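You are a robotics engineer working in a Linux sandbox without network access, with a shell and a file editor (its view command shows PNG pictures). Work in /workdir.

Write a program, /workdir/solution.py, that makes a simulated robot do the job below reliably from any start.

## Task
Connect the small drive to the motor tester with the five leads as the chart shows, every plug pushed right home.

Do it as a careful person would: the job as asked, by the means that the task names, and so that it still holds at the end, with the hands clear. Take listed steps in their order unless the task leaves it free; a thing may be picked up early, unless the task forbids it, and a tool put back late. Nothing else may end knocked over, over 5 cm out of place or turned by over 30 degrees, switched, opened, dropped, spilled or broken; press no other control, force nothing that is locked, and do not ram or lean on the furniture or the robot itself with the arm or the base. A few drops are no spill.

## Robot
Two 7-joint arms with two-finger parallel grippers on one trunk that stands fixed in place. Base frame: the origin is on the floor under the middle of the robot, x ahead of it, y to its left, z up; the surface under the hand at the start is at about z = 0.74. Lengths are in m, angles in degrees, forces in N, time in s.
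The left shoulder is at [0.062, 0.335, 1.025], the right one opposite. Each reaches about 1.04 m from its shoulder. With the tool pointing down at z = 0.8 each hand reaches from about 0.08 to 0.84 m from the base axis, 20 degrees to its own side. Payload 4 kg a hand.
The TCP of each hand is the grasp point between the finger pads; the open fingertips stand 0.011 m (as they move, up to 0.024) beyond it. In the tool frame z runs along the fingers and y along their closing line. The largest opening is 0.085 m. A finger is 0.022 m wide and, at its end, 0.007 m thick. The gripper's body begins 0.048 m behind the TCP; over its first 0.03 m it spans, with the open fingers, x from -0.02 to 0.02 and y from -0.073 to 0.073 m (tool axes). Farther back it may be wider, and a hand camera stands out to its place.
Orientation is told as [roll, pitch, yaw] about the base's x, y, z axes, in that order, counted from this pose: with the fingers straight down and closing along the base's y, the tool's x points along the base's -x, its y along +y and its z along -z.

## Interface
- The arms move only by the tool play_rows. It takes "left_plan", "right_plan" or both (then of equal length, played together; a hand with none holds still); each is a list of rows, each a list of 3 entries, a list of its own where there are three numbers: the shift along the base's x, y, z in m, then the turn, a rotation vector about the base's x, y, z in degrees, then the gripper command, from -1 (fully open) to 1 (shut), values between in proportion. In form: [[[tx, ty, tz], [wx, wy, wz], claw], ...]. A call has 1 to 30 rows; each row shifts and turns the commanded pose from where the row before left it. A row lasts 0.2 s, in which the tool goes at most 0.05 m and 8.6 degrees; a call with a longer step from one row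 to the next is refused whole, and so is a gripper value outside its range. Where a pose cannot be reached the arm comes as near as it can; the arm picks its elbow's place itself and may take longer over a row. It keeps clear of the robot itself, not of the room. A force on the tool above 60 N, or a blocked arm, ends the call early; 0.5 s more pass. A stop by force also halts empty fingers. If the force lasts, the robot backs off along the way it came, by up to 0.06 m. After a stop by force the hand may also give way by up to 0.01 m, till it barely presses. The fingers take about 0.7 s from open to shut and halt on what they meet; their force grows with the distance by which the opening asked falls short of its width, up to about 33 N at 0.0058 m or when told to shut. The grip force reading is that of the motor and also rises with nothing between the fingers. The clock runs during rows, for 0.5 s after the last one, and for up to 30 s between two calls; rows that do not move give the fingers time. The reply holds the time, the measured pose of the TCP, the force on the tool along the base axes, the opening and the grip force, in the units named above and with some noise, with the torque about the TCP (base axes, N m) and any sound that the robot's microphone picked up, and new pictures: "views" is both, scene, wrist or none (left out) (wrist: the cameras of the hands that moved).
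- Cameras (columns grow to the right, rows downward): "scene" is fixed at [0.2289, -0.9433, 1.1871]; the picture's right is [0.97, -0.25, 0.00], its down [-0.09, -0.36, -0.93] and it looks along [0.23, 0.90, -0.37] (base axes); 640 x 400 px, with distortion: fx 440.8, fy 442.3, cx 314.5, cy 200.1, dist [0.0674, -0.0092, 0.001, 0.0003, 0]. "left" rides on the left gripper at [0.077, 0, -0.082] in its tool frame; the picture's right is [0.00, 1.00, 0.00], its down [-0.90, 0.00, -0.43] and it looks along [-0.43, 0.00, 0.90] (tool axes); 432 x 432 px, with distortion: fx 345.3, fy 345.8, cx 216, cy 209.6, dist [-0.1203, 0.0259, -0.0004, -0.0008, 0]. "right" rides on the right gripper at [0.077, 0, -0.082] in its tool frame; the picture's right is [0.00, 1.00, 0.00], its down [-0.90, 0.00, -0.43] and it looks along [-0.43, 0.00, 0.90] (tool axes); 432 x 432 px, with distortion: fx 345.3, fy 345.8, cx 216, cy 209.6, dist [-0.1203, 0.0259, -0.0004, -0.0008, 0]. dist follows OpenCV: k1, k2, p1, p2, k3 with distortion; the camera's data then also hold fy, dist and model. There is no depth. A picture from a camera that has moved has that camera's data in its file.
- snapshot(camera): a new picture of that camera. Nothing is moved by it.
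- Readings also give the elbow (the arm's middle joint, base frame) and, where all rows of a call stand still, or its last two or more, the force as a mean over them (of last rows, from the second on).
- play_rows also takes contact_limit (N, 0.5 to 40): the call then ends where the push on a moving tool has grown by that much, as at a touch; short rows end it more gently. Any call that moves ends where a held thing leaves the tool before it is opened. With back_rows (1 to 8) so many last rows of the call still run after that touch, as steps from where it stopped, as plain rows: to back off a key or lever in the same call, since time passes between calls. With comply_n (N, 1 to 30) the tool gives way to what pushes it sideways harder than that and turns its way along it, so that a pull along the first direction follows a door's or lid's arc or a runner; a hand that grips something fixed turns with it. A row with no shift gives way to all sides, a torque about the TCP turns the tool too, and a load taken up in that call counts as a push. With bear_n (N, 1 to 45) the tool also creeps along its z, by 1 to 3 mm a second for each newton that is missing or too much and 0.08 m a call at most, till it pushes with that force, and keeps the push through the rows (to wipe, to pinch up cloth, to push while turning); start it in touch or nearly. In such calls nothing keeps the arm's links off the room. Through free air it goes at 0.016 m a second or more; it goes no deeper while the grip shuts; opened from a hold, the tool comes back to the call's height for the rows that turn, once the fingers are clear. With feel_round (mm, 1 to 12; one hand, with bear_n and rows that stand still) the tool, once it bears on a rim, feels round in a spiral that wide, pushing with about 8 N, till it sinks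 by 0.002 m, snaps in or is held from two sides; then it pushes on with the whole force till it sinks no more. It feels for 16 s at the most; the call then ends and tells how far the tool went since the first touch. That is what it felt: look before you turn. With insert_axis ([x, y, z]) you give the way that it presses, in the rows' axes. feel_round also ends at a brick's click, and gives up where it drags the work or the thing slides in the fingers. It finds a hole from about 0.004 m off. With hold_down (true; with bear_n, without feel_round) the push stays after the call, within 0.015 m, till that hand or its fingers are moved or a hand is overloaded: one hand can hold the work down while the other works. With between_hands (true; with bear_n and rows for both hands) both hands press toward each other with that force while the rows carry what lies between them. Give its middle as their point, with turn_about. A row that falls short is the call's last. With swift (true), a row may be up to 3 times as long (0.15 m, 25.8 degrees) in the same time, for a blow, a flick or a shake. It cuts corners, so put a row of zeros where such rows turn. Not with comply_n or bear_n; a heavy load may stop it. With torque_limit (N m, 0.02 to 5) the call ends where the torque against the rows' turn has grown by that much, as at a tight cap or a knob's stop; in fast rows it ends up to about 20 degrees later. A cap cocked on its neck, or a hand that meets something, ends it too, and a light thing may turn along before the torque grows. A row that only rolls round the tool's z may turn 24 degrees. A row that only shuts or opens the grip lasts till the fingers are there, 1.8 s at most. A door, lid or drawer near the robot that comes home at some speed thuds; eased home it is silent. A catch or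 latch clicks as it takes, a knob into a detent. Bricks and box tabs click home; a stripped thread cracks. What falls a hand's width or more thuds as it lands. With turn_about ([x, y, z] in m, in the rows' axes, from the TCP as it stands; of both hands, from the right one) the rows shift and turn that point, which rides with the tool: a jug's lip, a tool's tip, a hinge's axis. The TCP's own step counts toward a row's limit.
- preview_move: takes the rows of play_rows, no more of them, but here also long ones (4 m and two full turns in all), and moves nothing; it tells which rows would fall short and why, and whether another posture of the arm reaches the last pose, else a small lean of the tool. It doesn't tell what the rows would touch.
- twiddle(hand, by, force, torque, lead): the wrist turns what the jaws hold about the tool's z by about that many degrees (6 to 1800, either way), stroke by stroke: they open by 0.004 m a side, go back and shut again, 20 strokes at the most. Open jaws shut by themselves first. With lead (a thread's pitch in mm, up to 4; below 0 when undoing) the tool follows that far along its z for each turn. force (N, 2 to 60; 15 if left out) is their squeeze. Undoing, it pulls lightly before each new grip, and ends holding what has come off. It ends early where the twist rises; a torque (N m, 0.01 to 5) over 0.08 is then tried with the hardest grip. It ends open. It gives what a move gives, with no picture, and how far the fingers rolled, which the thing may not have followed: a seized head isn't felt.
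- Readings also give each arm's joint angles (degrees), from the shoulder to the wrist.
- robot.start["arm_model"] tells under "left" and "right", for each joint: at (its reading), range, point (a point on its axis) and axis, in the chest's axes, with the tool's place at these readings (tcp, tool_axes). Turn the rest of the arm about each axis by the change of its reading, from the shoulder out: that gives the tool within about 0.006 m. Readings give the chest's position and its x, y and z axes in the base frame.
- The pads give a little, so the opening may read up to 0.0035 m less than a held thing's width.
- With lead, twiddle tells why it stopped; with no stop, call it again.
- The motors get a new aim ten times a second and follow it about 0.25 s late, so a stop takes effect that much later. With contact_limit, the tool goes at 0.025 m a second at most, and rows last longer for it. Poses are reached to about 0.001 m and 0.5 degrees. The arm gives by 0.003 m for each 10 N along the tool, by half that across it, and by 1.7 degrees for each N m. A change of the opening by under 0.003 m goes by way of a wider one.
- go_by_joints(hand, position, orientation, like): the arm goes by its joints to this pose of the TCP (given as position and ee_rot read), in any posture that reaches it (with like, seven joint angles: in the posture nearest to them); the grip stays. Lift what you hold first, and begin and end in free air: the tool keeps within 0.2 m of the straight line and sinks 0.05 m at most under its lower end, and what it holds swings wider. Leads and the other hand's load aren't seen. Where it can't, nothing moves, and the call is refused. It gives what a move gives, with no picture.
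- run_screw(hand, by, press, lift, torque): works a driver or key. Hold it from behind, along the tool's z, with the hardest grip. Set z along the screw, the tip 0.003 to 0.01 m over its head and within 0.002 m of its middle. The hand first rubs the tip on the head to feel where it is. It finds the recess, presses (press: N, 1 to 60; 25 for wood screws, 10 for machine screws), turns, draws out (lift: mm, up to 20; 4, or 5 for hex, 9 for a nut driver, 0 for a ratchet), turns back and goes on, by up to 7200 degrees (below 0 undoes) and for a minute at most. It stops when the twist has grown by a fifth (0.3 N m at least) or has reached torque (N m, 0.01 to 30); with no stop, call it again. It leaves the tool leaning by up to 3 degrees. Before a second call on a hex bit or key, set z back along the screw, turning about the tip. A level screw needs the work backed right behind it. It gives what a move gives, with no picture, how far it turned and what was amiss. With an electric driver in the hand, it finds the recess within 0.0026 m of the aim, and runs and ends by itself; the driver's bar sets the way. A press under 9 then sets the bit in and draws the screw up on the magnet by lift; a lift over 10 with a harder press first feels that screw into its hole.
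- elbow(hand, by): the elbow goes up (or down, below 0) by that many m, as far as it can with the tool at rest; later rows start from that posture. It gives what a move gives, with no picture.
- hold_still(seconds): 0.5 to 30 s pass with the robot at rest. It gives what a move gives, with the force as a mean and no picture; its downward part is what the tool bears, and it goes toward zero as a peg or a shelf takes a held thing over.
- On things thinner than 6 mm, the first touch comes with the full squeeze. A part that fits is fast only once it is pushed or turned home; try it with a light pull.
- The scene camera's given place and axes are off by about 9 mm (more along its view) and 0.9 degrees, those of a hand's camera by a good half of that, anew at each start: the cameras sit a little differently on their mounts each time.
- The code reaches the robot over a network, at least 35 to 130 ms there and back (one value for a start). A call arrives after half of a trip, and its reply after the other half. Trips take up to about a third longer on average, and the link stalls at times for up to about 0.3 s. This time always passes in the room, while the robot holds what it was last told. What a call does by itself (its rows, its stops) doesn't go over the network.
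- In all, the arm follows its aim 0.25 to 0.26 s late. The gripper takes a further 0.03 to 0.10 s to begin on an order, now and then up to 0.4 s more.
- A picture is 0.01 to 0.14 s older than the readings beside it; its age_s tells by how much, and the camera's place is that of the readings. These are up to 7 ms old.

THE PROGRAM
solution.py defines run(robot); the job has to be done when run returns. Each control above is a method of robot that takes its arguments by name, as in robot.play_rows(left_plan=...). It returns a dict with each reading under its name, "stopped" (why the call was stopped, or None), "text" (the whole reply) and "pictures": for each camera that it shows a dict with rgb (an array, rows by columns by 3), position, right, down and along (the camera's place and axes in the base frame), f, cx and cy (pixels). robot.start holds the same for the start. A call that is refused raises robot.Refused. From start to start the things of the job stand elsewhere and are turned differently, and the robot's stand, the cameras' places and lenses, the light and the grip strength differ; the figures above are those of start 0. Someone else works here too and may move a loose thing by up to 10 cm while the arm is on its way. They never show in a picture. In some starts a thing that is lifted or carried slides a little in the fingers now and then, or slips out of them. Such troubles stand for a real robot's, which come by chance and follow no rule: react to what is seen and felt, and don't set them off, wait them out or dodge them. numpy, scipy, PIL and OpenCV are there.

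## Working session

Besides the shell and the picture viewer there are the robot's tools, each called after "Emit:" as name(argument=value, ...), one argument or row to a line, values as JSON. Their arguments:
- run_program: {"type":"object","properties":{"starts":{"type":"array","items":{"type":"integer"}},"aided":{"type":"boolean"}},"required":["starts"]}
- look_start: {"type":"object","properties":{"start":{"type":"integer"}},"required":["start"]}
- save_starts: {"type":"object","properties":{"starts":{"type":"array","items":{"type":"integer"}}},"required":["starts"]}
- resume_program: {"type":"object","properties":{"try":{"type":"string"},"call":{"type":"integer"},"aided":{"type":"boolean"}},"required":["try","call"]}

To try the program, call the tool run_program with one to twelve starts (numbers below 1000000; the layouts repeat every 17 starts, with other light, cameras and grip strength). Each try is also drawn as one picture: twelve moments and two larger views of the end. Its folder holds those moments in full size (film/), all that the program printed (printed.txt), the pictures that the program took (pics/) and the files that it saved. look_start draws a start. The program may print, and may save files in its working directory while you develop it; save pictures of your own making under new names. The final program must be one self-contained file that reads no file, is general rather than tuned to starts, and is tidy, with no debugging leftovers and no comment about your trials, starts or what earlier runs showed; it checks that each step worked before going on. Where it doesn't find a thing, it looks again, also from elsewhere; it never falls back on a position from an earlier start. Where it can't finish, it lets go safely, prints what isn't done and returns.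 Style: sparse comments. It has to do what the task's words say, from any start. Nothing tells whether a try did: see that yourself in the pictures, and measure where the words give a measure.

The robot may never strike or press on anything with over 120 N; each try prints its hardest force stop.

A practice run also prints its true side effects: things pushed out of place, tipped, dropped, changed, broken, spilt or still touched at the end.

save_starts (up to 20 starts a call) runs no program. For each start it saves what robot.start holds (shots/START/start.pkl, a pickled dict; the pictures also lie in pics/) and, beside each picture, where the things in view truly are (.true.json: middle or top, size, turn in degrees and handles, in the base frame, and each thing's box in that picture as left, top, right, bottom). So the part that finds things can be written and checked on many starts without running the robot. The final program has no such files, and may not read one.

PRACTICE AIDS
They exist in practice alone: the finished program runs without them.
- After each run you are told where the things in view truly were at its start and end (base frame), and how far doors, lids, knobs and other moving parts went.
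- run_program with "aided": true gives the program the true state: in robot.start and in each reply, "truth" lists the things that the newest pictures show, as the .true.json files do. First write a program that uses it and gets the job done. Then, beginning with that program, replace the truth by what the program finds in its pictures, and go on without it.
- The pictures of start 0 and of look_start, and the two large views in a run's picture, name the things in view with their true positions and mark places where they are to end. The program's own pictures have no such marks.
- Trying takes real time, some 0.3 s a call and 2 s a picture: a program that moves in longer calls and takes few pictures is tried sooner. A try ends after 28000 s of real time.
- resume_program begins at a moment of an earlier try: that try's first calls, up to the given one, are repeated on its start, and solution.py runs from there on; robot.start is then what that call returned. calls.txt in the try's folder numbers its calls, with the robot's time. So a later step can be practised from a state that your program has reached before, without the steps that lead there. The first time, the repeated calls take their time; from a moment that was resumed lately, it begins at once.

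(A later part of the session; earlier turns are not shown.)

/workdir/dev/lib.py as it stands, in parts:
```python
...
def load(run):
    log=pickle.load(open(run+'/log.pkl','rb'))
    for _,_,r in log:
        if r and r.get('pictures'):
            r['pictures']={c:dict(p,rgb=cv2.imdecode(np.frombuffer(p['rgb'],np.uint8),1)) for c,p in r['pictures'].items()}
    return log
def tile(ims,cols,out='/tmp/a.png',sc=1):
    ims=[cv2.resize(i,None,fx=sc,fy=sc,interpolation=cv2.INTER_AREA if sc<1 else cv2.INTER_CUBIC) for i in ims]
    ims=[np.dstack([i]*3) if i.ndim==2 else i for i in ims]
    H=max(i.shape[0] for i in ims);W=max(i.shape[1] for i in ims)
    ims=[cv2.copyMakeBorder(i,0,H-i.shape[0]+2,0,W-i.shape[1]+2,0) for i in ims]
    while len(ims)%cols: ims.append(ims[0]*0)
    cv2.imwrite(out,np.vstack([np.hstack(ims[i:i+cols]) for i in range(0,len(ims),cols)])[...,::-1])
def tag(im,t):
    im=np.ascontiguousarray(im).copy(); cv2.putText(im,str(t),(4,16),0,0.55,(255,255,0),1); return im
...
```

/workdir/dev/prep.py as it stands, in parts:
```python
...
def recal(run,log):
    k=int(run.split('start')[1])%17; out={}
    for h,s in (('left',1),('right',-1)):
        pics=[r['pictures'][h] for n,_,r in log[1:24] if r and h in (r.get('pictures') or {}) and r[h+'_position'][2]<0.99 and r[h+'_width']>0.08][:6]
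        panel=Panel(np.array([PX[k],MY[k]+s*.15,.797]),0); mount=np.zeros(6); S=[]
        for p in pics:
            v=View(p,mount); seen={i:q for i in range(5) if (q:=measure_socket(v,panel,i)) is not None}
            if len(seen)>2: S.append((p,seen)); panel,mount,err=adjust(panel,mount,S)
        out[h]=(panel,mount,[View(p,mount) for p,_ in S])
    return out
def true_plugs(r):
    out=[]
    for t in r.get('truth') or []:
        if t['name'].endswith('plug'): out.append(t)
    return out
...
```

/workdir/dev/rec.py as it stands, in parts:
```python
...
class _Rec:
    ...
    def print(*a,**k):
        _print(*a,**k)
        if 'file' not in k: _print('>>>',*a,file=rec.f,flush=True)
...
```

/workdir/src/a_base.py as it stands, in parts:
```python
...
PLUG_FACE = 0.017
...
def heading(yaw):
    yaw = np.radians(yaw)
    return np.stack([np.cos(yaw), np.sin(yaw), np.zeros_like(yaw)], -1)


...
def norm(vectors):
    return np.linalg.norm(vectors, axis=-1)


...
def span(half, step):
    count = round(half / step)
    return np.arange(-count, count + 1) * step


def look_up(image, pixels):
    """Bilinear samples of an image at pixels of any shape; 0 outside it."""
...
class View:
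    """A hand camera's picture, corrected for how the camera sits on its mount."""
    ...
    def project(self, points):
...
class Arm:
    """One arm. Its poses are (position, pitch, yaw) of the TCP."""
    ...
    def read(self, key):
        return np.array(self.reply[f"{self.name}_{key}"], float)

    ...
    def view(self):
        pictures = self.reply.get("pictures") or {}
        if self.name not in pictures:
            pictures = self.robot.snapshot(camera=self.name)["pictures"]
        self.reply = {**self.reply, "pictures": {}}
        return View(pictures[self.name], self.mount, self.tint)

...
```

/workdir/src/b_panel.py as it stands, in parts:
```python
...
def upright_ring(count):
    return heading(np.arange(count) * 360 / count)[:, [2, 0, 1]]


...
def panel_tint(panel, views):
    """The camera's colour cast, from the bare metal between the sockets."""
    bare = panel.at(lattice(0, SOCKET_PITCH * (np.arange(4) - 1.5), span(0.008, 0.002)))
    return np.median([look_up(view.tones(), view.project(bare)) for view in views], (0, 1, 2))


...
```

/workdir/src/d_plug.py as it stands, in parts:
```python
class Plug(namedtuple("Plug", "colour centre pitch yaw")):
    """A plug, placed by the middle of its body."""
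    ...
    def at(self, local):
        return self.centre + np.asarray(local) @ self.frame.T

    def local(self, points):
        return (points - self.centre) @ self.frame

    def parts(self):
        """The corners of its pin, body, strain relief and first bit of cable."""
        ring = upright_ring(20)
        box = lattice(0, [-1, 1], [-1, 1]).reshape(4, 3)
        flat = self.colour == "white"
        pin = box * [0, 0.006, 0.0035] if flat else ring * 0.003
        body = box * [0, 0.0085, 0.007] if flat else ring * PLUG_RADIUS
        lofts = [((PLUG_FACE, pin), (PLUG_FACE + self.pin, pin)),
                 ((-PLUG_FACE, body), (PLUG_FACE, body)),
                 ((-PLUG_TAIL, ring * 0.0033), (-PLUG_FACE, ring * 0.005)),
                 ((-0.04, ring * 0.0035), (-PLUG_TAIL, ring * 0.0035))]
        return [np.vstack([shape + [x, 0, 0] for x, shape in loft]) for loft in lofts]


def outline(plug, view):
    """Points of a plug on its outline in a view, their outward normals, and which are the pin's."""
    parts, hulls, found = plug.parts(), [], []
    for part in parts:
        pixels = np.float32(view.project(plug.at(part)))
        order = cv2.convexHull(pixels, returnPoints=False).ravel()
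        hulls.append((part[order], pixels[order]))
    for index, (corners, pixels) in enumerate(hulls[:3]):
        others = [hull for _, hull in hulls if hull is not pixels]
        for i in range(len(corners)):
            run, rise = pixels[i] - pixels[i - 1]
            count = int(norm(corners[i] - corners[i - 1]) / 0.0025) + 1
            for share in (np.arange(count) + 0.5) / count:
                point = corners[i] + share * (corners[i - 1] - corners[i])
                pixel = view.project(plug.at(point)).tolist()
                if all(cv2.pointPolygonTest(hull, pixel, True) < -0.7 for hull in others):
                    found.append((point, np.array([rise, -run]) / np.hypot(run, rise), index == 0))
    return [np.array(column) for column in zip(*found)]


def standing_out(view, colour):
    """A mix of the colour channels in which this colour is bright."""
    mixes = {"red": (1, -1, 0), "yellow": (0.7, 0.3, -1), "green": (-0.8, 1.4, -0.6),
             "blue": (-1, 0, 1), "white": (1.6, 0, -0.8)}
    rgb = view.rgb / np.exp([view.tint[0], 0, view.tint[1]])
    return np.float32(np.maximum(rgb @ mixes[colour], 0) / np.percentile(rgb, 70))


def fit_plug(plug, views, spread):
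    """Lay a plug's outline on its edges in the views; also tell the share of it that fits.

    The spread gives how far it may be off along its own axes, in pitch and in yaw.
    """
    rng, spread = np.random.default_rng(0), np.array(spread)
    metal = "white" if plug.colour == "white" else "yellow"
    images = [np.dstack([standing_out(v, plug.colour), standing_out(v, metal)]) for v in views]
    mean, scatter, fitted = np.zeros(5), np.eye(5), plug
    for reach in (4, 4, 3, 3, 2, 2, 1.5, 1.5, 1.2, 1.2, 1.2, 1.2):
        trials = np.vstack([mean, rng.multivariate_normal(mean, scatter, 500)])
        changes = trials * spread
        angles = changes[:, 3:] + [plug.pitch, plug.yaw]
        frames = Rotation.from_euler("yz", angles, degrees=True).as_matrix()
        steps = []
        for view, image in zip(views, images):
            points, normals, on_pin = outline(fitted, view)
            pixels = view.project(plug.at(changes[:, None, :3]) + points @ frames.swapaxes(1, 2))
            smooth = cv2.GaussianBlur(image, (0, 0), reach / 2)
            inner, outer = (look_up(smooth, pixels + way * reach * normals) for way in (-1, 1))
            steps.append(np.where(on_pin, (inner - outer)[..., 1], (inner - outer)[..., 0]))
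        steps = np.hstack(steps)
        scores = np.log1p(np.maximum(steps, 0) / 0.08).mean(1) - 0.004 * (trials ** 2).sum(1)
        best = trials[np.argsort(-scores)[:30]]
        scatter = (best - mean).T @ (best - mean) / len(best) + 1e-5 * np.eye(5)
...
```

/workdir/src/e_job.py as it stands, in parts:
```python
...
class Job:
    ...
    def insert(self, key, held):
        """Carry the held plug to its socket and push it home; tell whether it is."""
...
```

```bash
cd /workdir && python3 - <<'E'
import sys; sys.path.insert(0,'/workdir/dev')
from lib import *
log=load('runs/008_start7')
ims=[tag(p['rgb'][::-1,::-1],f'{i} {c}') for i in (392,400,401,485,486,606,607,608) for c,p in (log[i][2].get('pictures') or {}).items()]
tile(ims,4)
E
ls runs/008_start7/film
```

```text
00_0s.png
01_38s.png
02_108s.png
03_171s.png
04_236s.png
05_372s.png
06_514s.png
07_797s.png
08_931s.png
09_1087s.png
10_1340s.png
11_1514s.png
```

View /tmp/a.png

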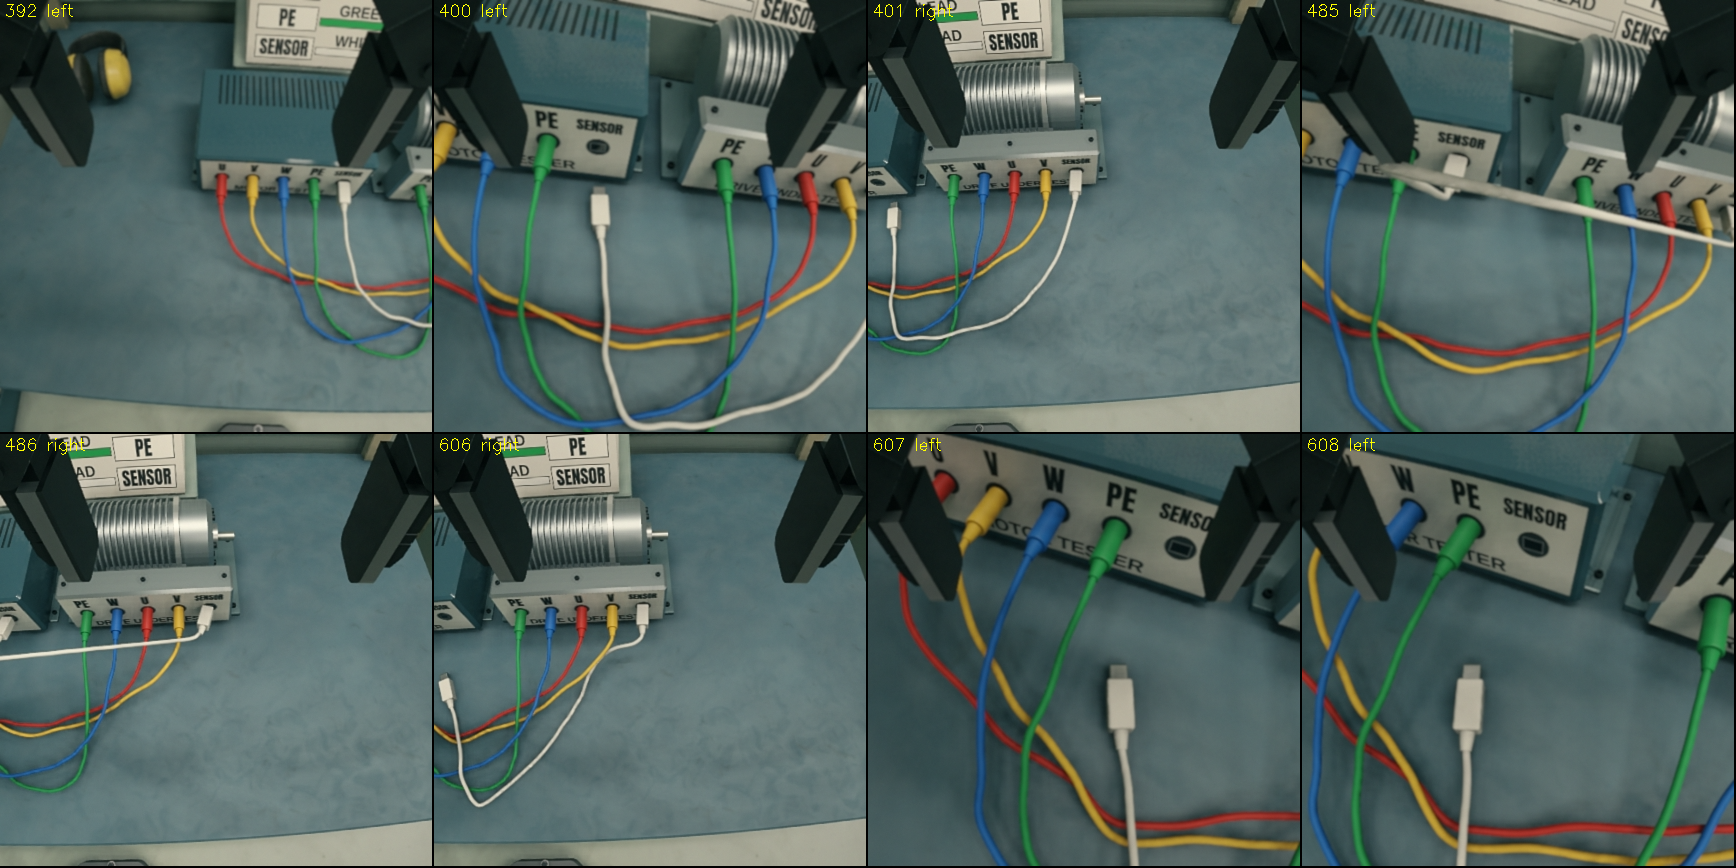

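View /workdir/runs/008_start7/film.png

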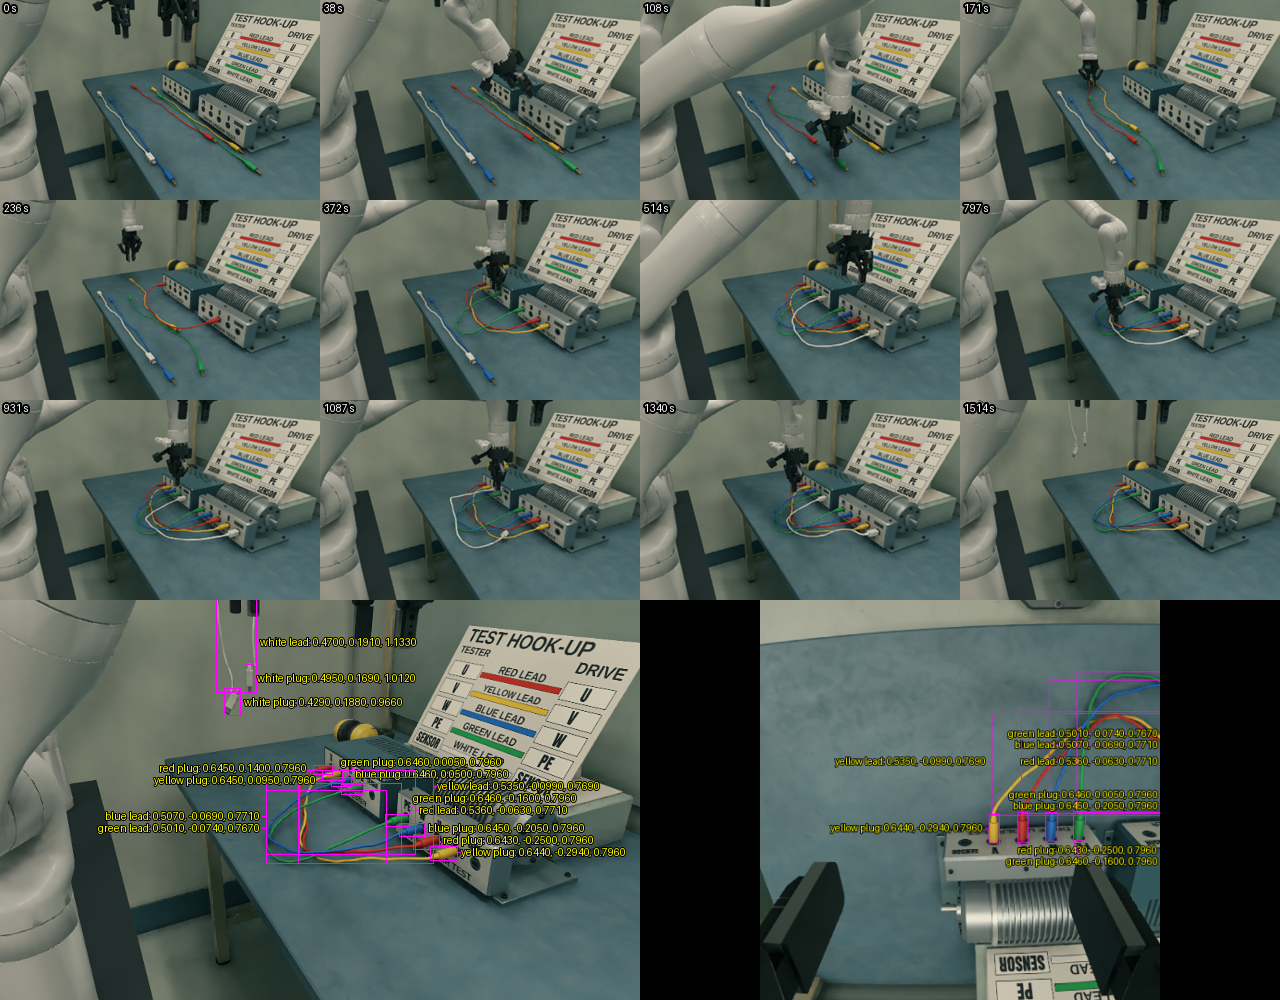

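```bash
cd /workdir && cat > dev/mkset.py <<'E'
exec(open('/workdir/dev/prep.py').read())
# collects (kind, colour, truth plug, [(picture,mount,tint)], reply) samples
def tplug(t,yaw_hint):
    yaw=t['yaw']+90; yaw=yaw_hint+((yaw-yaw_hint+90)%180-90); col=t['name'].split()[0]
    return (col,np.array(t['centre'])-heading(float(yaw))*(0.0005 if col=='white' else 0.003)+[0,0,0.0003],0.0,float(yaw))
for run in sys.argv[1:]:
    log=load(run); C=recal(run,log); S=[]
    cal={h:(m,panel_tint(pn,vs)) for h,(pn,m,vs) in C.items()}; prev=None
    for i,(n,k,r) in enumerate(log):
        if not r or i<22 or n!='play_rows' or not r.get('pictures'): prev=None; continue
        h=list(r['pictures'])[0]; pos=np.array(r[h+'_position']); rot=r[h+'_ee_rot']; pv=(r['pictures'][h],*cal[h]); T=true_plugs(r)
        if not T: continue
        t=min(T,key=lambda t:norm((t['centre']-pos)[:2])); meta=dict(run=run,i=i,pos=pos,rot=rot,tilt=t['tilt'],width=r[h+'_width'])
        if r[h+'_width']<0.02: S.append(('hold',tplug(t,rot[2]),[pv],meta))
        elif prev is not None and pos[2]<0.9: S.append(('hover',tplug(min(T,key=lambda t:norm((t['centre']-(pos+ppos)/2)[:2])),rot[2]),[prev,pv],meta))
        elif prev is not None and pos[2]<1.0:
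            for t in T:
                if t['centre'][2]>0.79 and abs(t['centre'][1]-pos[1])<0.125: S.append(('check',tplug(t,0),[prev,pv],meta))
        prev=pv if r[h+'_width']>0.02 else None; ppos=pos
    pickle.dump(S,open('dev/set_'+run.split('/')[-1]+'.pkl','wb')); print(run,Counter(s[0] for s in S))
E
python3 dev/mkset.py runs/008_start0 runs/008_start7
cat > dev/t_shape.py <<'E'
exec(open('/workdir/dev/prep.py').read())
S=[s for f in sorted(glob.glob('dev/set_*')) for s in pickle.load(open(f,'rb'))]
ims=[]
def big(plug,view,z=6):
    P=view.project(plug.at(outline(plug,view)[0])); c=(P.max(0)+P.min(0))/2
    M=np.array([[-z,0,z*c[0]+130],[0,-z,z*c[1]+400]],float); im=cv2.warpAffine(view.rgb,M,(260,800),flags=cv2.INTER_CUBIC)
    for p in P: cv2.circle(im,tuple(np.round(M@np.r_[p,1]).astype(int).tolist()),1,(255,0,255),-1)
    return im
for kind,z in (('hover',8),('hold',4.6),('check',8)):
  for col in ('red','white'):
    L=[s for s in S if s[0]==kind and s[1][0]==col and s[3]['i']<300]
    for _,p,V,m in (L[0],L[-1]):
        V=[View(*v) for v in V]; p=Plug(*p)
        if kind=='hold': p=p._replace(pitch=m['rot'][1])
        q,sh=fit_plug(p,V,[.001,.001,0,0,1]); ims.append(tag(big(q,V[0],z),round(sh,2)))
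tile(ims,6)
E
python3 dev/t_shape.py
```

```text
Traceback (most recent call last):
  File "/workdir/dev/mkset.py", line 7, in <module>
    log=load(run); C=recal(run,log); S=[]
                     ~~~~~^^^^^^^^^
  File "<string>", line 12, in recal
KeyError: 'left_position'
Traceback (most recent call last):
  File "/workdir/dev/t_shape.py", line 12, in <module>
    for _,p,V,m in (L[0],L[-1]):
                    ~^^^
IndexError: list index out of range
```

View /tmp/a.png

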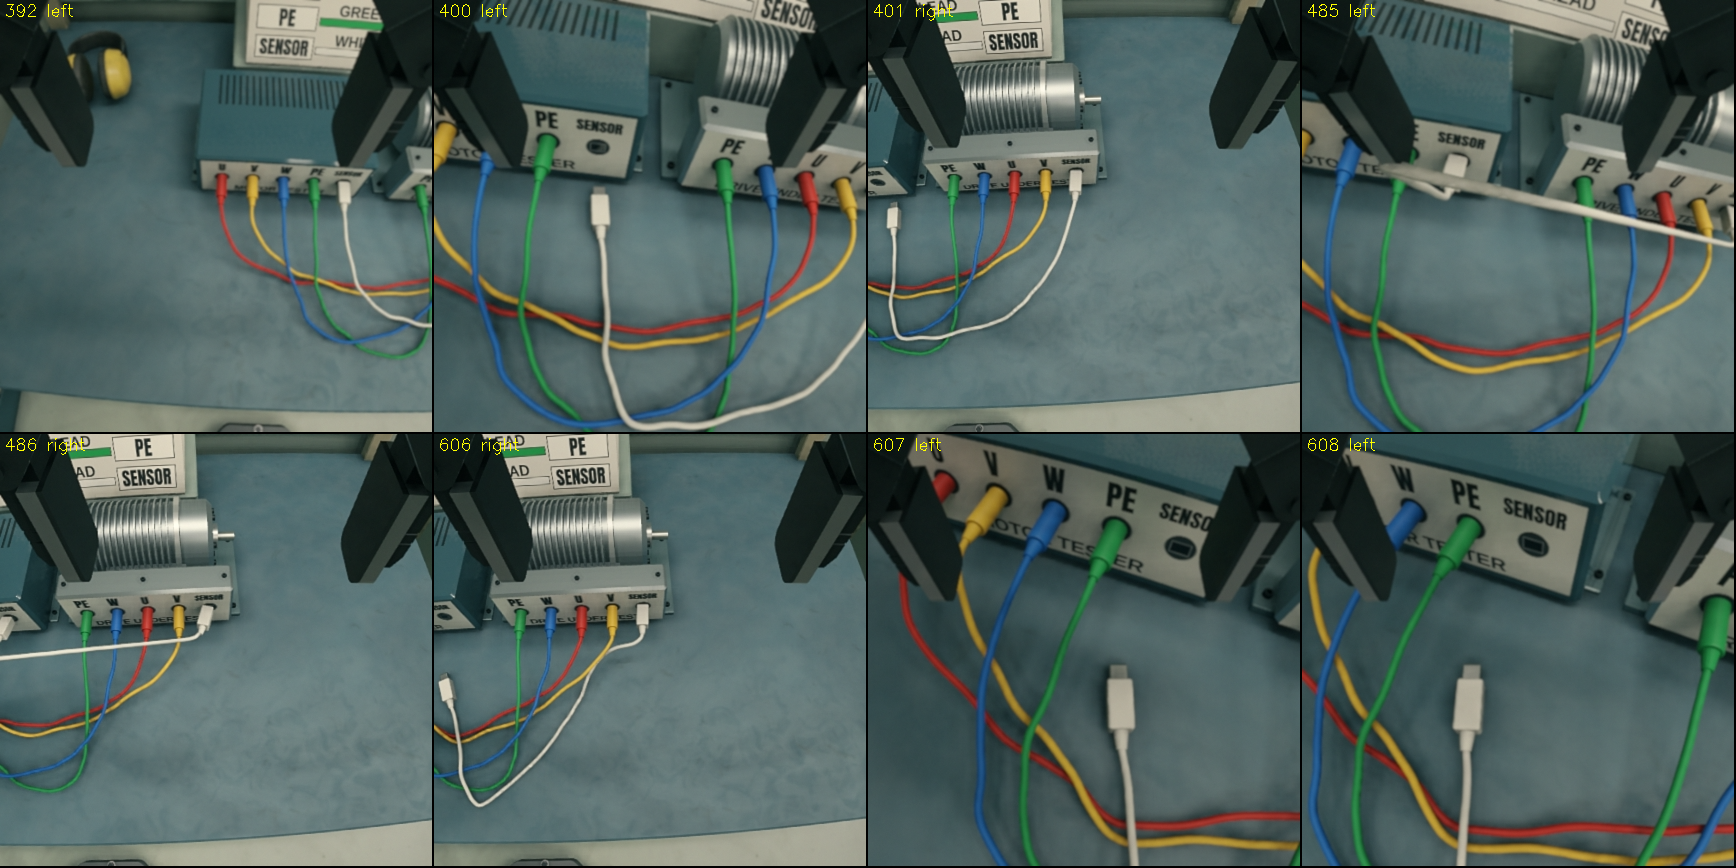

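```bash
cd /workdir && sed -i "s/for n,_,r in log\[1:24\] if r and h in/for n,_,r in log[1:28] if r and n=='play_rows' and h in/" dev/prep.py && python3 dev/mkset.py runs/008_start0 runs/008_start7 && python3 dev/t_shape.py
```

```text
runs/008_start0 Counter({'hover': 13, 'hold': 10, 'check': 10})
runs/008_start7 Counter({'check': 39, 'hover': 23, 'hold': 15})
```

View /tmp/a.png

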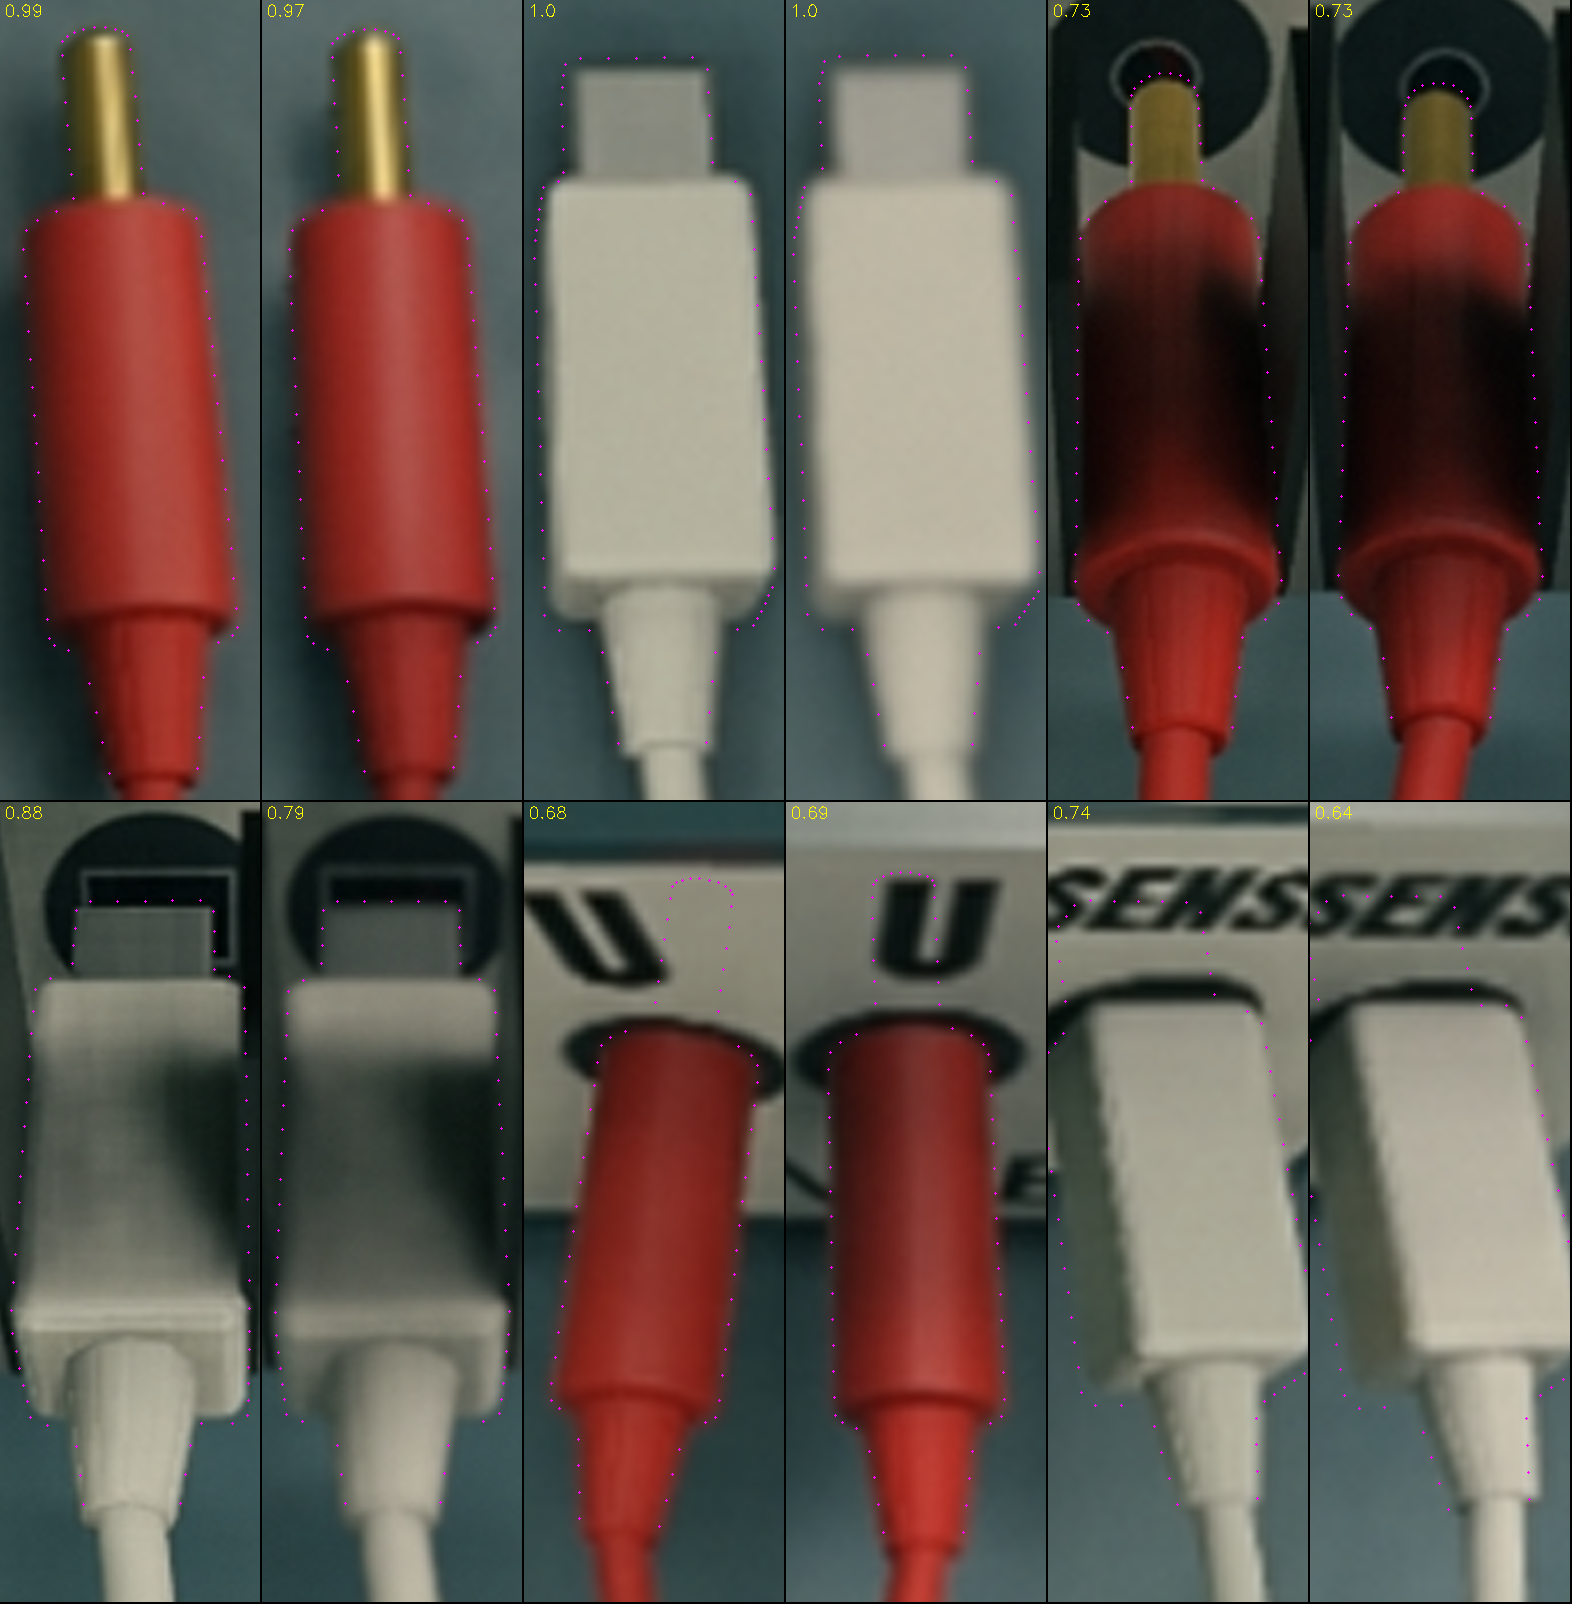

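```bash
cd /workdir && python3 - <<'E'
s=open('src/d_plug.py').read()
a=s.index('    def parts(self):'); b=s.index('def standing_out')
s=s[:a]+'''    def parts(self):
        """The corners of its pin, body, strain relief and first bit of cable."""
        def turned(*profile):
            return np.vstack([upright_ring(20) * radius + [x, 0, 0] for x, radius in profile]) / 1000

        def flat(half_width, *profile):
            return np.array([[x, y, z] for x, z in profile for y in (-half_width, half_width)]) / 1000

        tail = [turned((-29, 3.3), (-17, 4.9)), turned((-40, 3.5), (-29, 3.5))]
        if self.colour == "white":
            return [flat(5.8, (17, 2.5), (30, 2.5), (17, -2.5)),
                    flat(8.2, (-16.5, 7), (16.5, 7), (-16.5, -5))] + tail
        return [turned((17, 2.9), (34, 2.9), (35, 2)),
                turned((-17, 6.4), (-16, 7.4), (16, 7.4), (17, 6.4))] + tail


def outline(plug, view, with_pin=True):
    """Points of a plug on its outline in a view, their outward normals, and which are the pin's."""
    hulls, found = [], []
    for part in plug.parts():
        pixels = np.float32(view.project(plug.at(part)))
        order = cv2.convexHull(pixels, returnPoints=False).ravel()
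        hulls.append(np.column_stack([part, pixels])[np.r_[order, order[0]]])
    for index in range(0 if with_pin else 1, 3):
        hull = hulls[index]
        lengths = np.r_[0, norm(np.diff(hull[:, 3:], axis=0)).cumsum()]
        stops = np.linspace(0, lengths[-1], (30, 60, 24)[index], endpoint=False) + 0.5
        for stop, edge in zip(stops, np.searchsorted(lengths, stops).clip(1, len(hull) - 1)):
            step = (hull[edge] - hull[edge - 1]) / (lengths[edge] - lengths[edge - 1])
            place = hull[edge] + step * (stop - lengths[edge])
            if all(cv2.pointPolygonTest(np.float32(other[:, 3:]), place[3:].tolist(), True) < -0.7
                   for other in hulls[not with_pin:] if other is not hull):
                found.append((place[:3], [step[4], -step[3]], index == 0))
    return [np.array(column) for column in zip(*found)]


'''+s[b:]
s=s.replace("def fit_plug(plug, views, spread):","def fit_plug(plug, views, spread, with_pin=True):").replace("outline(fitted, view)","outline(fitted, view, with_pin)")
open('src/d_plug.py','w').write(s)
E
cat > dev/t_res.py <<'E'
exec(open('/workdir/dev/prep.py').read())
from collections import defaultdict
S=[s for f in sorted(glob.glob('dev/set_*')) for s in pickle.load(open(f,'rb'))]
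R=defaultdict(list); E=defaultdict(list); rng=np.random.default_rng(1)
for kind,p,V,m in S:
    V=[View(*v) for v in V]; p=Plug(*p); w=p.colour=='white'
    if kind=='hold': p=p._replace(pitch=m['rot'][1])
    if abs(m['tilt']-90+p.pitch)>0.8 or (kind=='check' and m['i']>300 and not w) or (kind=='hover' and p.centre[2]>0.76): continue
    wp=kind!='check'
    q,sh=fit_plug(p,V,[.001,.001,0,0,1],wp)
    for v in V:
        P,N,pin=outline(q,v,wp); t=span(3,0.25); px=v.project(q.at(P))[:,None]+N[:,None]*t[:,None]
        pr=np.where(pin[:,None],*[look_up(cv2.GaussianBlur(standing_out(v,c),(0,0),0.7),px) for c in ('white' if w else 'yellow',p.colour)])
        g=pr[:,:-4]-pr[:,4:]; off=t[2:-2][g.argmax(1)]*norm(q.centre-v.eye)/345*1000
        for a,n,o,gm,pi in zip(P,N,off,g.max(1),pin):
            if gm>0.04: R[kind,w,'pin' if pi else 'relief' if a[0]<-0.0171 else 'body','front' if n[1]>0.7 else 'rear' if n[1]<-0.6 else 'side'].append(o)
    sp={'hover':(0.004,0.002,0.003,4,3),'hold':(0.004,0.0004,0.003,5,0.7),'check':(0.005,0.0007,0.0007,0.7,1)}[kind]
    d=rng.normal(size=5)*sp*0.6
    f,sh=fit_plug(Plug(q.colour,q.at(d[:3]),q.pitch+d[3],q.yaw+d[4]),V,sp,wp); tip=[PLUG_FACE+p.pin,0,0]
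    E[kind,w].append([*(q.local(f.centre)*1000),f.pitch-q.pitch,f.yaw-q.yaw,(f.at(tip)-q.at(tip))[2]*1000,sh])
if len(sys.argv)<2:
  for k in sorted(R): print(k,len(R[k]),round(np.mean(R[k]),2))
for k in sorted(E): e=np.array(E[k]); print(k,len(e),'mean',e.mean(0).round(2),'sd',e.std(0).round(2),'minshare',e[:,-1].min().round(2))
E
python3 dev/t_res.py
```

```text
('check', False, 'body', 'front') 217 0.21
('check', False, 'body', 'rear') 81 0.01
('check', False, 'body', 'side') 971 -0.25
('check', False, 'relief', 'side') 262 0.01
('check', True, 'body', 'front') 127 0.17
('check', True, 'body', 'rear') 69 -0.53
('check', True, 'body', 'side') 542 -0.71
('check', True, 'relief', 'side') 163 -0.41
('hold', False, 'body', 'front') 60 0.38
('hold', False, 'body', 'rear') 43 0.49
('hold', False, 'body', 'side') 314 -0.15
('hold', False, 'pin', 'front') 52 -0.12
('hold', False, 'pin', 'side') 180 -0.12
('hold', False, 'relief', 'side') 112 0.04
('hold', True, 'body', 'front') 16 0.17
('hold', True, 'body', 'rear') 20 0.58
('hold', True, 'body', 'side') 207 -0.05
('hold', True, 'pin', 'front') 49 0.25
('hold', True, 'pin', 'side') 48 0.18
('hold', True, 'relief', 'side') 56 -0.01
('hover', False, 'body', 'front') 162 0.38
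('hover', False, 'body', 'rear') 115 -0.38
('hover', False, 'body', 'side') 1365 -0.17
('hover', False, 'pin', 'front') 118 -0.63
('hover', False, 'pin', 'side') 623 -0.49
('hover', False, 'relief', 'side') 384 -0.04
('hover', True, 'body', 'front') 32 0.71
('hover', True, 'body', 'rear') 55 -0.89
('hover', True, 'body', 'side') 650 0.01
('hover', True, 'pin', 'front') 112 -0.55
('hover', True, 'pin', 'side') 192 -0.04
('hover', True, 'relief', 'side') 190 -0.02
('check', False) 12 mean [ 0.14  0.05 -0.08  0.09  0.06 -0.13  1.  ] sd [0.17 0.09 0.36 0.45 0.2  0.56 0.  ] minshare 1.0
('check', True) 7 mean [ 0.27 -0.23 -0.6   0.31  0.12 -0.76  0.94] sd [0.1  0.07 0.15 0.25 0.19 0.22 0.01] minshare 0.91
('hold', False) 14 mean [-0.19 -0.   -0.1  -1.16 -0.04  0.59  0.76] sd [0.62 0.03 0.69 0.57 0.08 0.6  0.06] minshare 0.66
('hold', True) 7 mean [-0.4   0.   -0.15 -2.18 -0.03  0.93  0.82] sd [0.46 0.03 0.61 0.35 0.11 0.5  0.05] minshare 0.71
('hover', False) 17 mean [-0.13 -0.02  1.24  2.66  0.02 -0.39  0.99] sd [0.34 0.04 0.86 0.71 0.09 0.98 0.03] minshare 0.87
('hover', True) 8 mean [ 0.11 -0.02  1.06  4.28  0.09 -1.18  0.99] sd [0.21 0.03 0.45 1.04 0.07 0.63 0.02] minshare 0.95
```

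```bash
cd /workdir && sed -i 's/(16, 7.4), (17, 6.4))/(16.5, 7.4), (17.3, 6.4))/; s/turned((17, 2.9), (34, 2.9), (35, 2))/turned((17, 2.8), (33.6, 2.8), (34.6, 1.9))/; s/(30, 2.5), (17, -2.5)/(29.6, 2.5), (17, -2.5)/; s/(16.5, 7), (-16.5, -5)/(17, 7), (-16, -6.5)/' src/d_plug.py && python3 dev/t_res.py q; grep -h -B3 "^>>> hold" runs/008*/moves.txt | grep -v -E "^--|contact_limit" | awk '/hold/{print w, $0; next}{for(i=1;i<=NF;i++) if($i ~ /^0\.0[0-9]+$/) w=$i}' | cut -c1-80 | head -22; python3 - <<'E'
import sys; sys.path.insert(0,'/workdir/dev')
from lib import *
log=load('runs/008_start0')
ims=[tag(p['rgb'][::-1,::-1],f'{i} {c}') for i in range(232,285) for c,p in (log[i][2].get('pictures') or {}).items() if log[i][0]=='play_rows' and 0.86<log[i][2][c+'_position'][2]<0.9][::2]
m=[cv2.resize(cv2.imread(f'runs/008_start0/map{k:02d}.png')[80:480,150:1150,::-1],None,fx=0.432,fy=0.432,interpolation=cv2.INTER_AREA) for k in (1,3,4,6,8,10,11,12,14)]
ims+=[np.vstack(m[i:i+3]) for i in (0,3,6)]
tile(ims,3)
m=log[0][2]['arm_model']['left']; print(m['range'])
E
python3 - <<'E'
exec(open('/workdir/dev/prep.py').read())
class R: start=pickle.load(open('/workdir/shots/0/start.pkl','rb'))
a=Arm(R,'left'); print(a.reach,a.hand_length,a.shoulder)
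E
```

```text
('check', False) 12 mean [ 0.13  0.05 -0.14  0.13  0.08 -0.23  1.  ] sd [0.17 0.1  0.35 0.46 0.19 0.55 0.  ] minshare 1.0
('check', True) 7 mean [ 0.28 -0.26 -0.68  0.3   0.06 -0.83  0.93] sd [0.12 0.14 0.18 0.26 0.27 0.21 0.02] minshare 0.9
('hold', False) 14 mean [ 0.36 -0.01 -0.99 -2.74 -0.04  0.71  0.77] sd [0.54 0.05 0.59 0.59 0.13 0.59 0.06] minshare 0.68
('hold', True) 7 mean [-0.11  0.01 -0.78 -3.18 -0.09  0.86  0.83] sd [0.37 0.05 0.48 0.38 0.12 0.47 0.06] minshare 0.71
('hover', False) 17 mean [-0.26 -0.02  1.22  1.67  0.01  0.21  0.99] sd [0.31 0.03 0.83 0.68 0.08 0.91 0.03] minshare 0.88
('hover', True) 8 mean [-0.16 -0.01  1.16  2.58  0.04 -0.19  0.99] sd [0.16 0.02 0.46 0.77 0.1  0.47 0.02] minshare 0.95
0.0154 >>> hold 0.8805970149253731 was [ 0.0043 -0.     -0.0173] 4.6385898144923
0.0149 >>> hold 0.8507462686567164 was [ 0.0041 -0.     -0.0207] 6.5390317991479
0.0148 >>> hold 0.8805970149253731 was [ 0.0035 -0.     -0.0192] 4.7250565215211
0.0152 >>> hold 0.8769230769230769 was [ 0.0046  0.     -0.0222] 6.4031860450292
0.0173 >>> hold 0.890625 was [ 0.004   0.     -0.0173] 6.697466221530863 [err [ 
0.0171 >>> hold 0.71875 was [ 0.003   0.     -0.0221] 6.502629830645475 [err [ 0
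0.0151 >>> hold 0.7910447761194029 was [ 0.0039  0.     -0.0165] 5.0722502207306
0.0147 >>> hold 0.8656716417910447 was [ 0.0038  0.     -0.0173] 5.1808829515124
0.0147 >>> hold 0.7846153846153846 was [ 0.0049 -0.     -0.0185] 5.2240595960823
0.0149 >>> hold 0.8676470588235294 was [ 0.0036  0.     -0.0218] 5.5342964379571
0.0152 >>> hold 0.7714285714285715 was [ 0.0044  0.     -0.0184] 4.6279230473713
0.0151 >>> hold 0.7424242424242424 was [ 0.0042  0.     -0.0179] 5.8600197190670
0.0154 >>> hold 0.8382352941176471 was [ 0.0037  0.     -0.0187] 5.7721663652747
0.0154 >>> hold 0.7424242424242424 was [ 0.004   0.     -0.0189] 5.6736665848843
0.0152 >>> hold 0.7727272727272727 was [ 0.0039 -0.     -0.018 ] 4.9743278983629
0.0153 >>> hold 0.75 was [ 0.0047  0.     -0.0179] 5.73581727938845 [err [ 0.6 -
0.0153 >>> hold 0.7285714285714285 was [ 0.0044 -0.     -0.0182] 5.2204555639074
0.015 >>> hold 0.7272727272727273 was [ 0.0039 -0.     -0.018 ] 5.84103100396938
0.0173 >>> hold 0.703125 was [ 0.0042 -0.     -0.0187] 5.853350404617852 [err [-
0.0172 >>> hold 0.8412698412698413 was [ 0.0048 -0.     -0.0184] 6.2092616691334
0.0166 >>> hold 0.8253968253968254 was [ 0.0043  0.     -0.0181] 8.1073278322524
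0.0172 >>> hold 0.8253968253968254 was [ 0.0041 -0.     -0.0198] 7.4922689825965
[[-175.0, 175.0], [-126.0, 126.0], [-175.0, 175.0], [2.0, 145.0], [-175.0, 175.0], [-117.0, 117.0], [-175.0, 175.0]]
[0.2596 0.7242] 0.3095001292406838 [0.0615 0.3353 1.0247]
```

View /tmp/a.png

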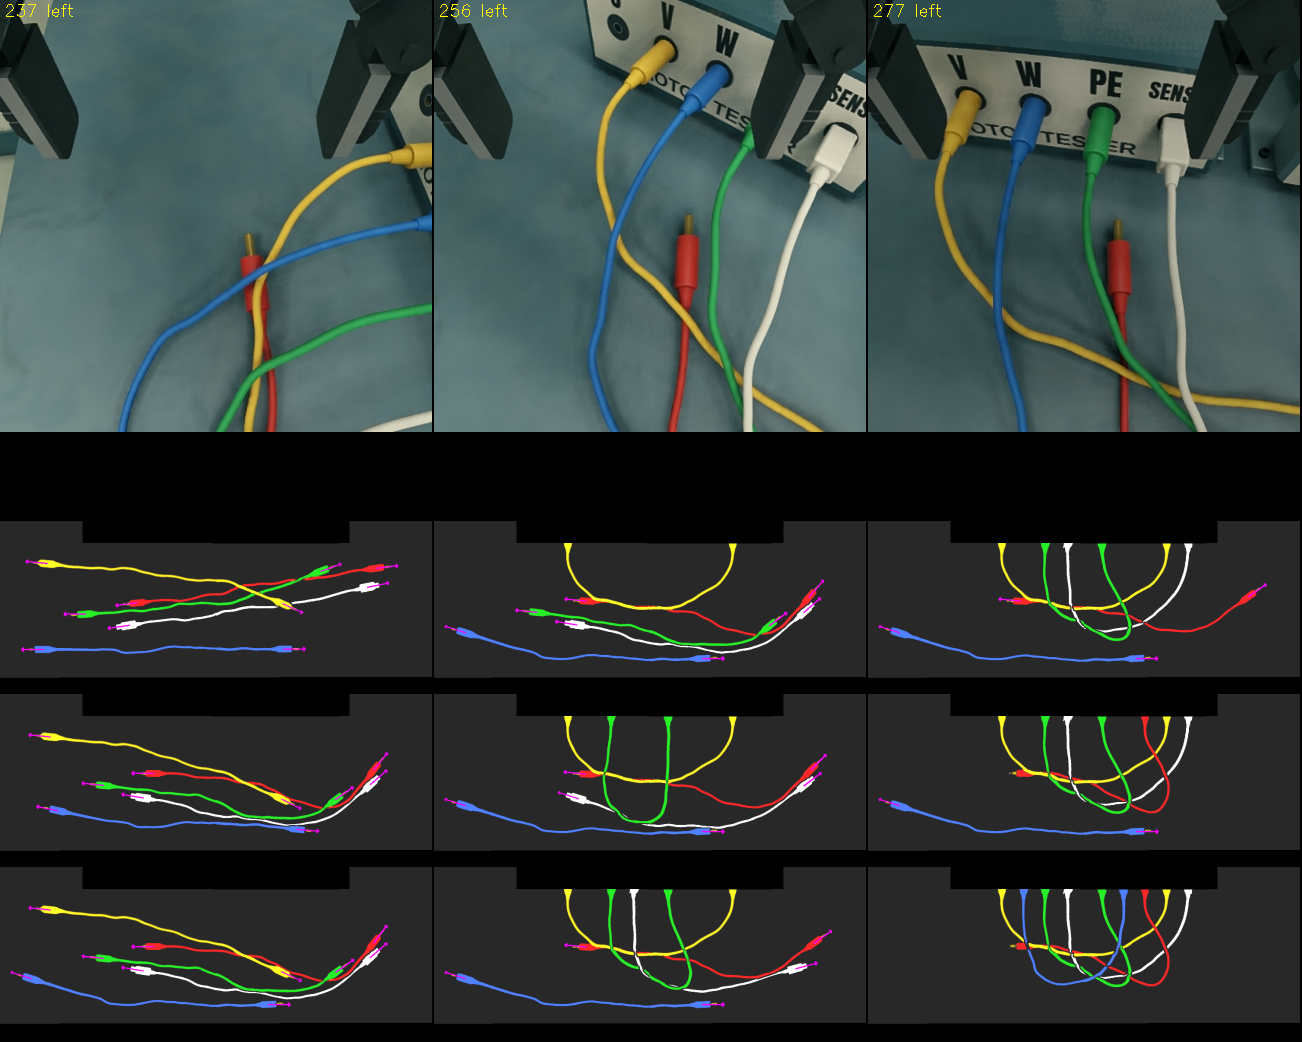

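```bash
cd /workdir && python3 - <<'E'
import sys; sys.path.insert(0,'/workdir/dev')
from lib import *
for run in ('008_start0','008_start7'):
  log=pickle.load(open(f'runs/{run}/log.pkl','rb'))[:300]
  for h in ('left','right'):
    cmd=np.array(log[0][2][h+'_position']); last=np.zeros(3); E=[]
    for i,(n,k,r) in enumerate(log[1:],1):
        if n=='go_by_joints' and k['hand']==h: cmd=np.array(k['position'])
        if h+'_plan' not in k: continue
        d=np.sum([row[0] for row in k[h+'_plan']],0); cmd=cmd+d; p=np.array(r[h+'_position'])
        if r['stopped'] or 'bear_n' in k: cmd=p; last=np.zeros(3); continue
        e=p-cmd
        if run=='008_start0' and h=='left' and i<64: print(i,(e*1000).round(1),round(np.linalg.norm(d),3),sum(not any(row[0]) for row in k[h+'_plan']))
        if 0.001<np.linalg.norm(d)<0.03: E.append(np.r_[e,e-last]*1000)
        last=e
    print(run,h,len(E),np.sqrt(np.mean(np.square(E),0)).round(2))
E
```

```text
1 [-0.4  0.   0.4] 0.171 0
3 [-0.6  0.2 -0.3] 0.09 4
6 [-0.3 -0.6  0.6] 0.21 4
7 [ 0.3 -0.4  0.1] 0.053 4
8 [-0.  -0.4  1.2] 0.055 4
9 [-1.  -0.6  1.9] 0.028 4
10 [-0.2 -0.4  0.6] 0.041 4
11 [ 0.  -0.   0.4] 0.025 4
12 [-0.3 -0.2  1.6] 0.303 0
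23 [-0.7 -0.2 -0. ] 0.298 0
24 [-1.  -0.8  1. ] 0.089 0
27 [-0.6 -2.  -1.5] 0.112 0
28 [-0.2 -1.5 -2.4] 0.286 3
47 [-1.3 -1.5 -2.4] 0.328 3
48 [-0.3 -1.6 -3. ] 0.061 3
49 [-0.5 -1.6 -2.2] 0.032 1
50 [-0.2 -1.7 -2.5] 0.085 0
51 [-0.9 -1.7 -2.7] 0.012 0
52 [-1.4 -2.  -3.1] 0.018 0
53 [-1.5 -2.  -3.2] 0.0 2
54 [-1.5 -1.7 -2.9] 0.114 0
55 [-1.4 -2.2 -3.1] 0.198 0
56 [-1.  -2.1 -2.9] 0.014 3
57 [-1.9 -1.9 -3. ] 0.004 0
61 [ 0.9 -0.5  0.5] 0.0 2
62 [-0.1  0.3  0. ] 0.02 0
63 [-0.2  0.4  0.3] 0.045 0
008_start0 left 32 [1.07 1.01 1.67 0.76 0.51 0.77]
008_start0 right 33 [0.69 1.02 1.52 0.6  0.55 0.99]
008_start7 left 32 [1.45 1.11 1.99 0.83 0.49 0.78]
008_start7 right 34 [1.42 1.08 1.96 0.62 0.38 0.6 ]
```

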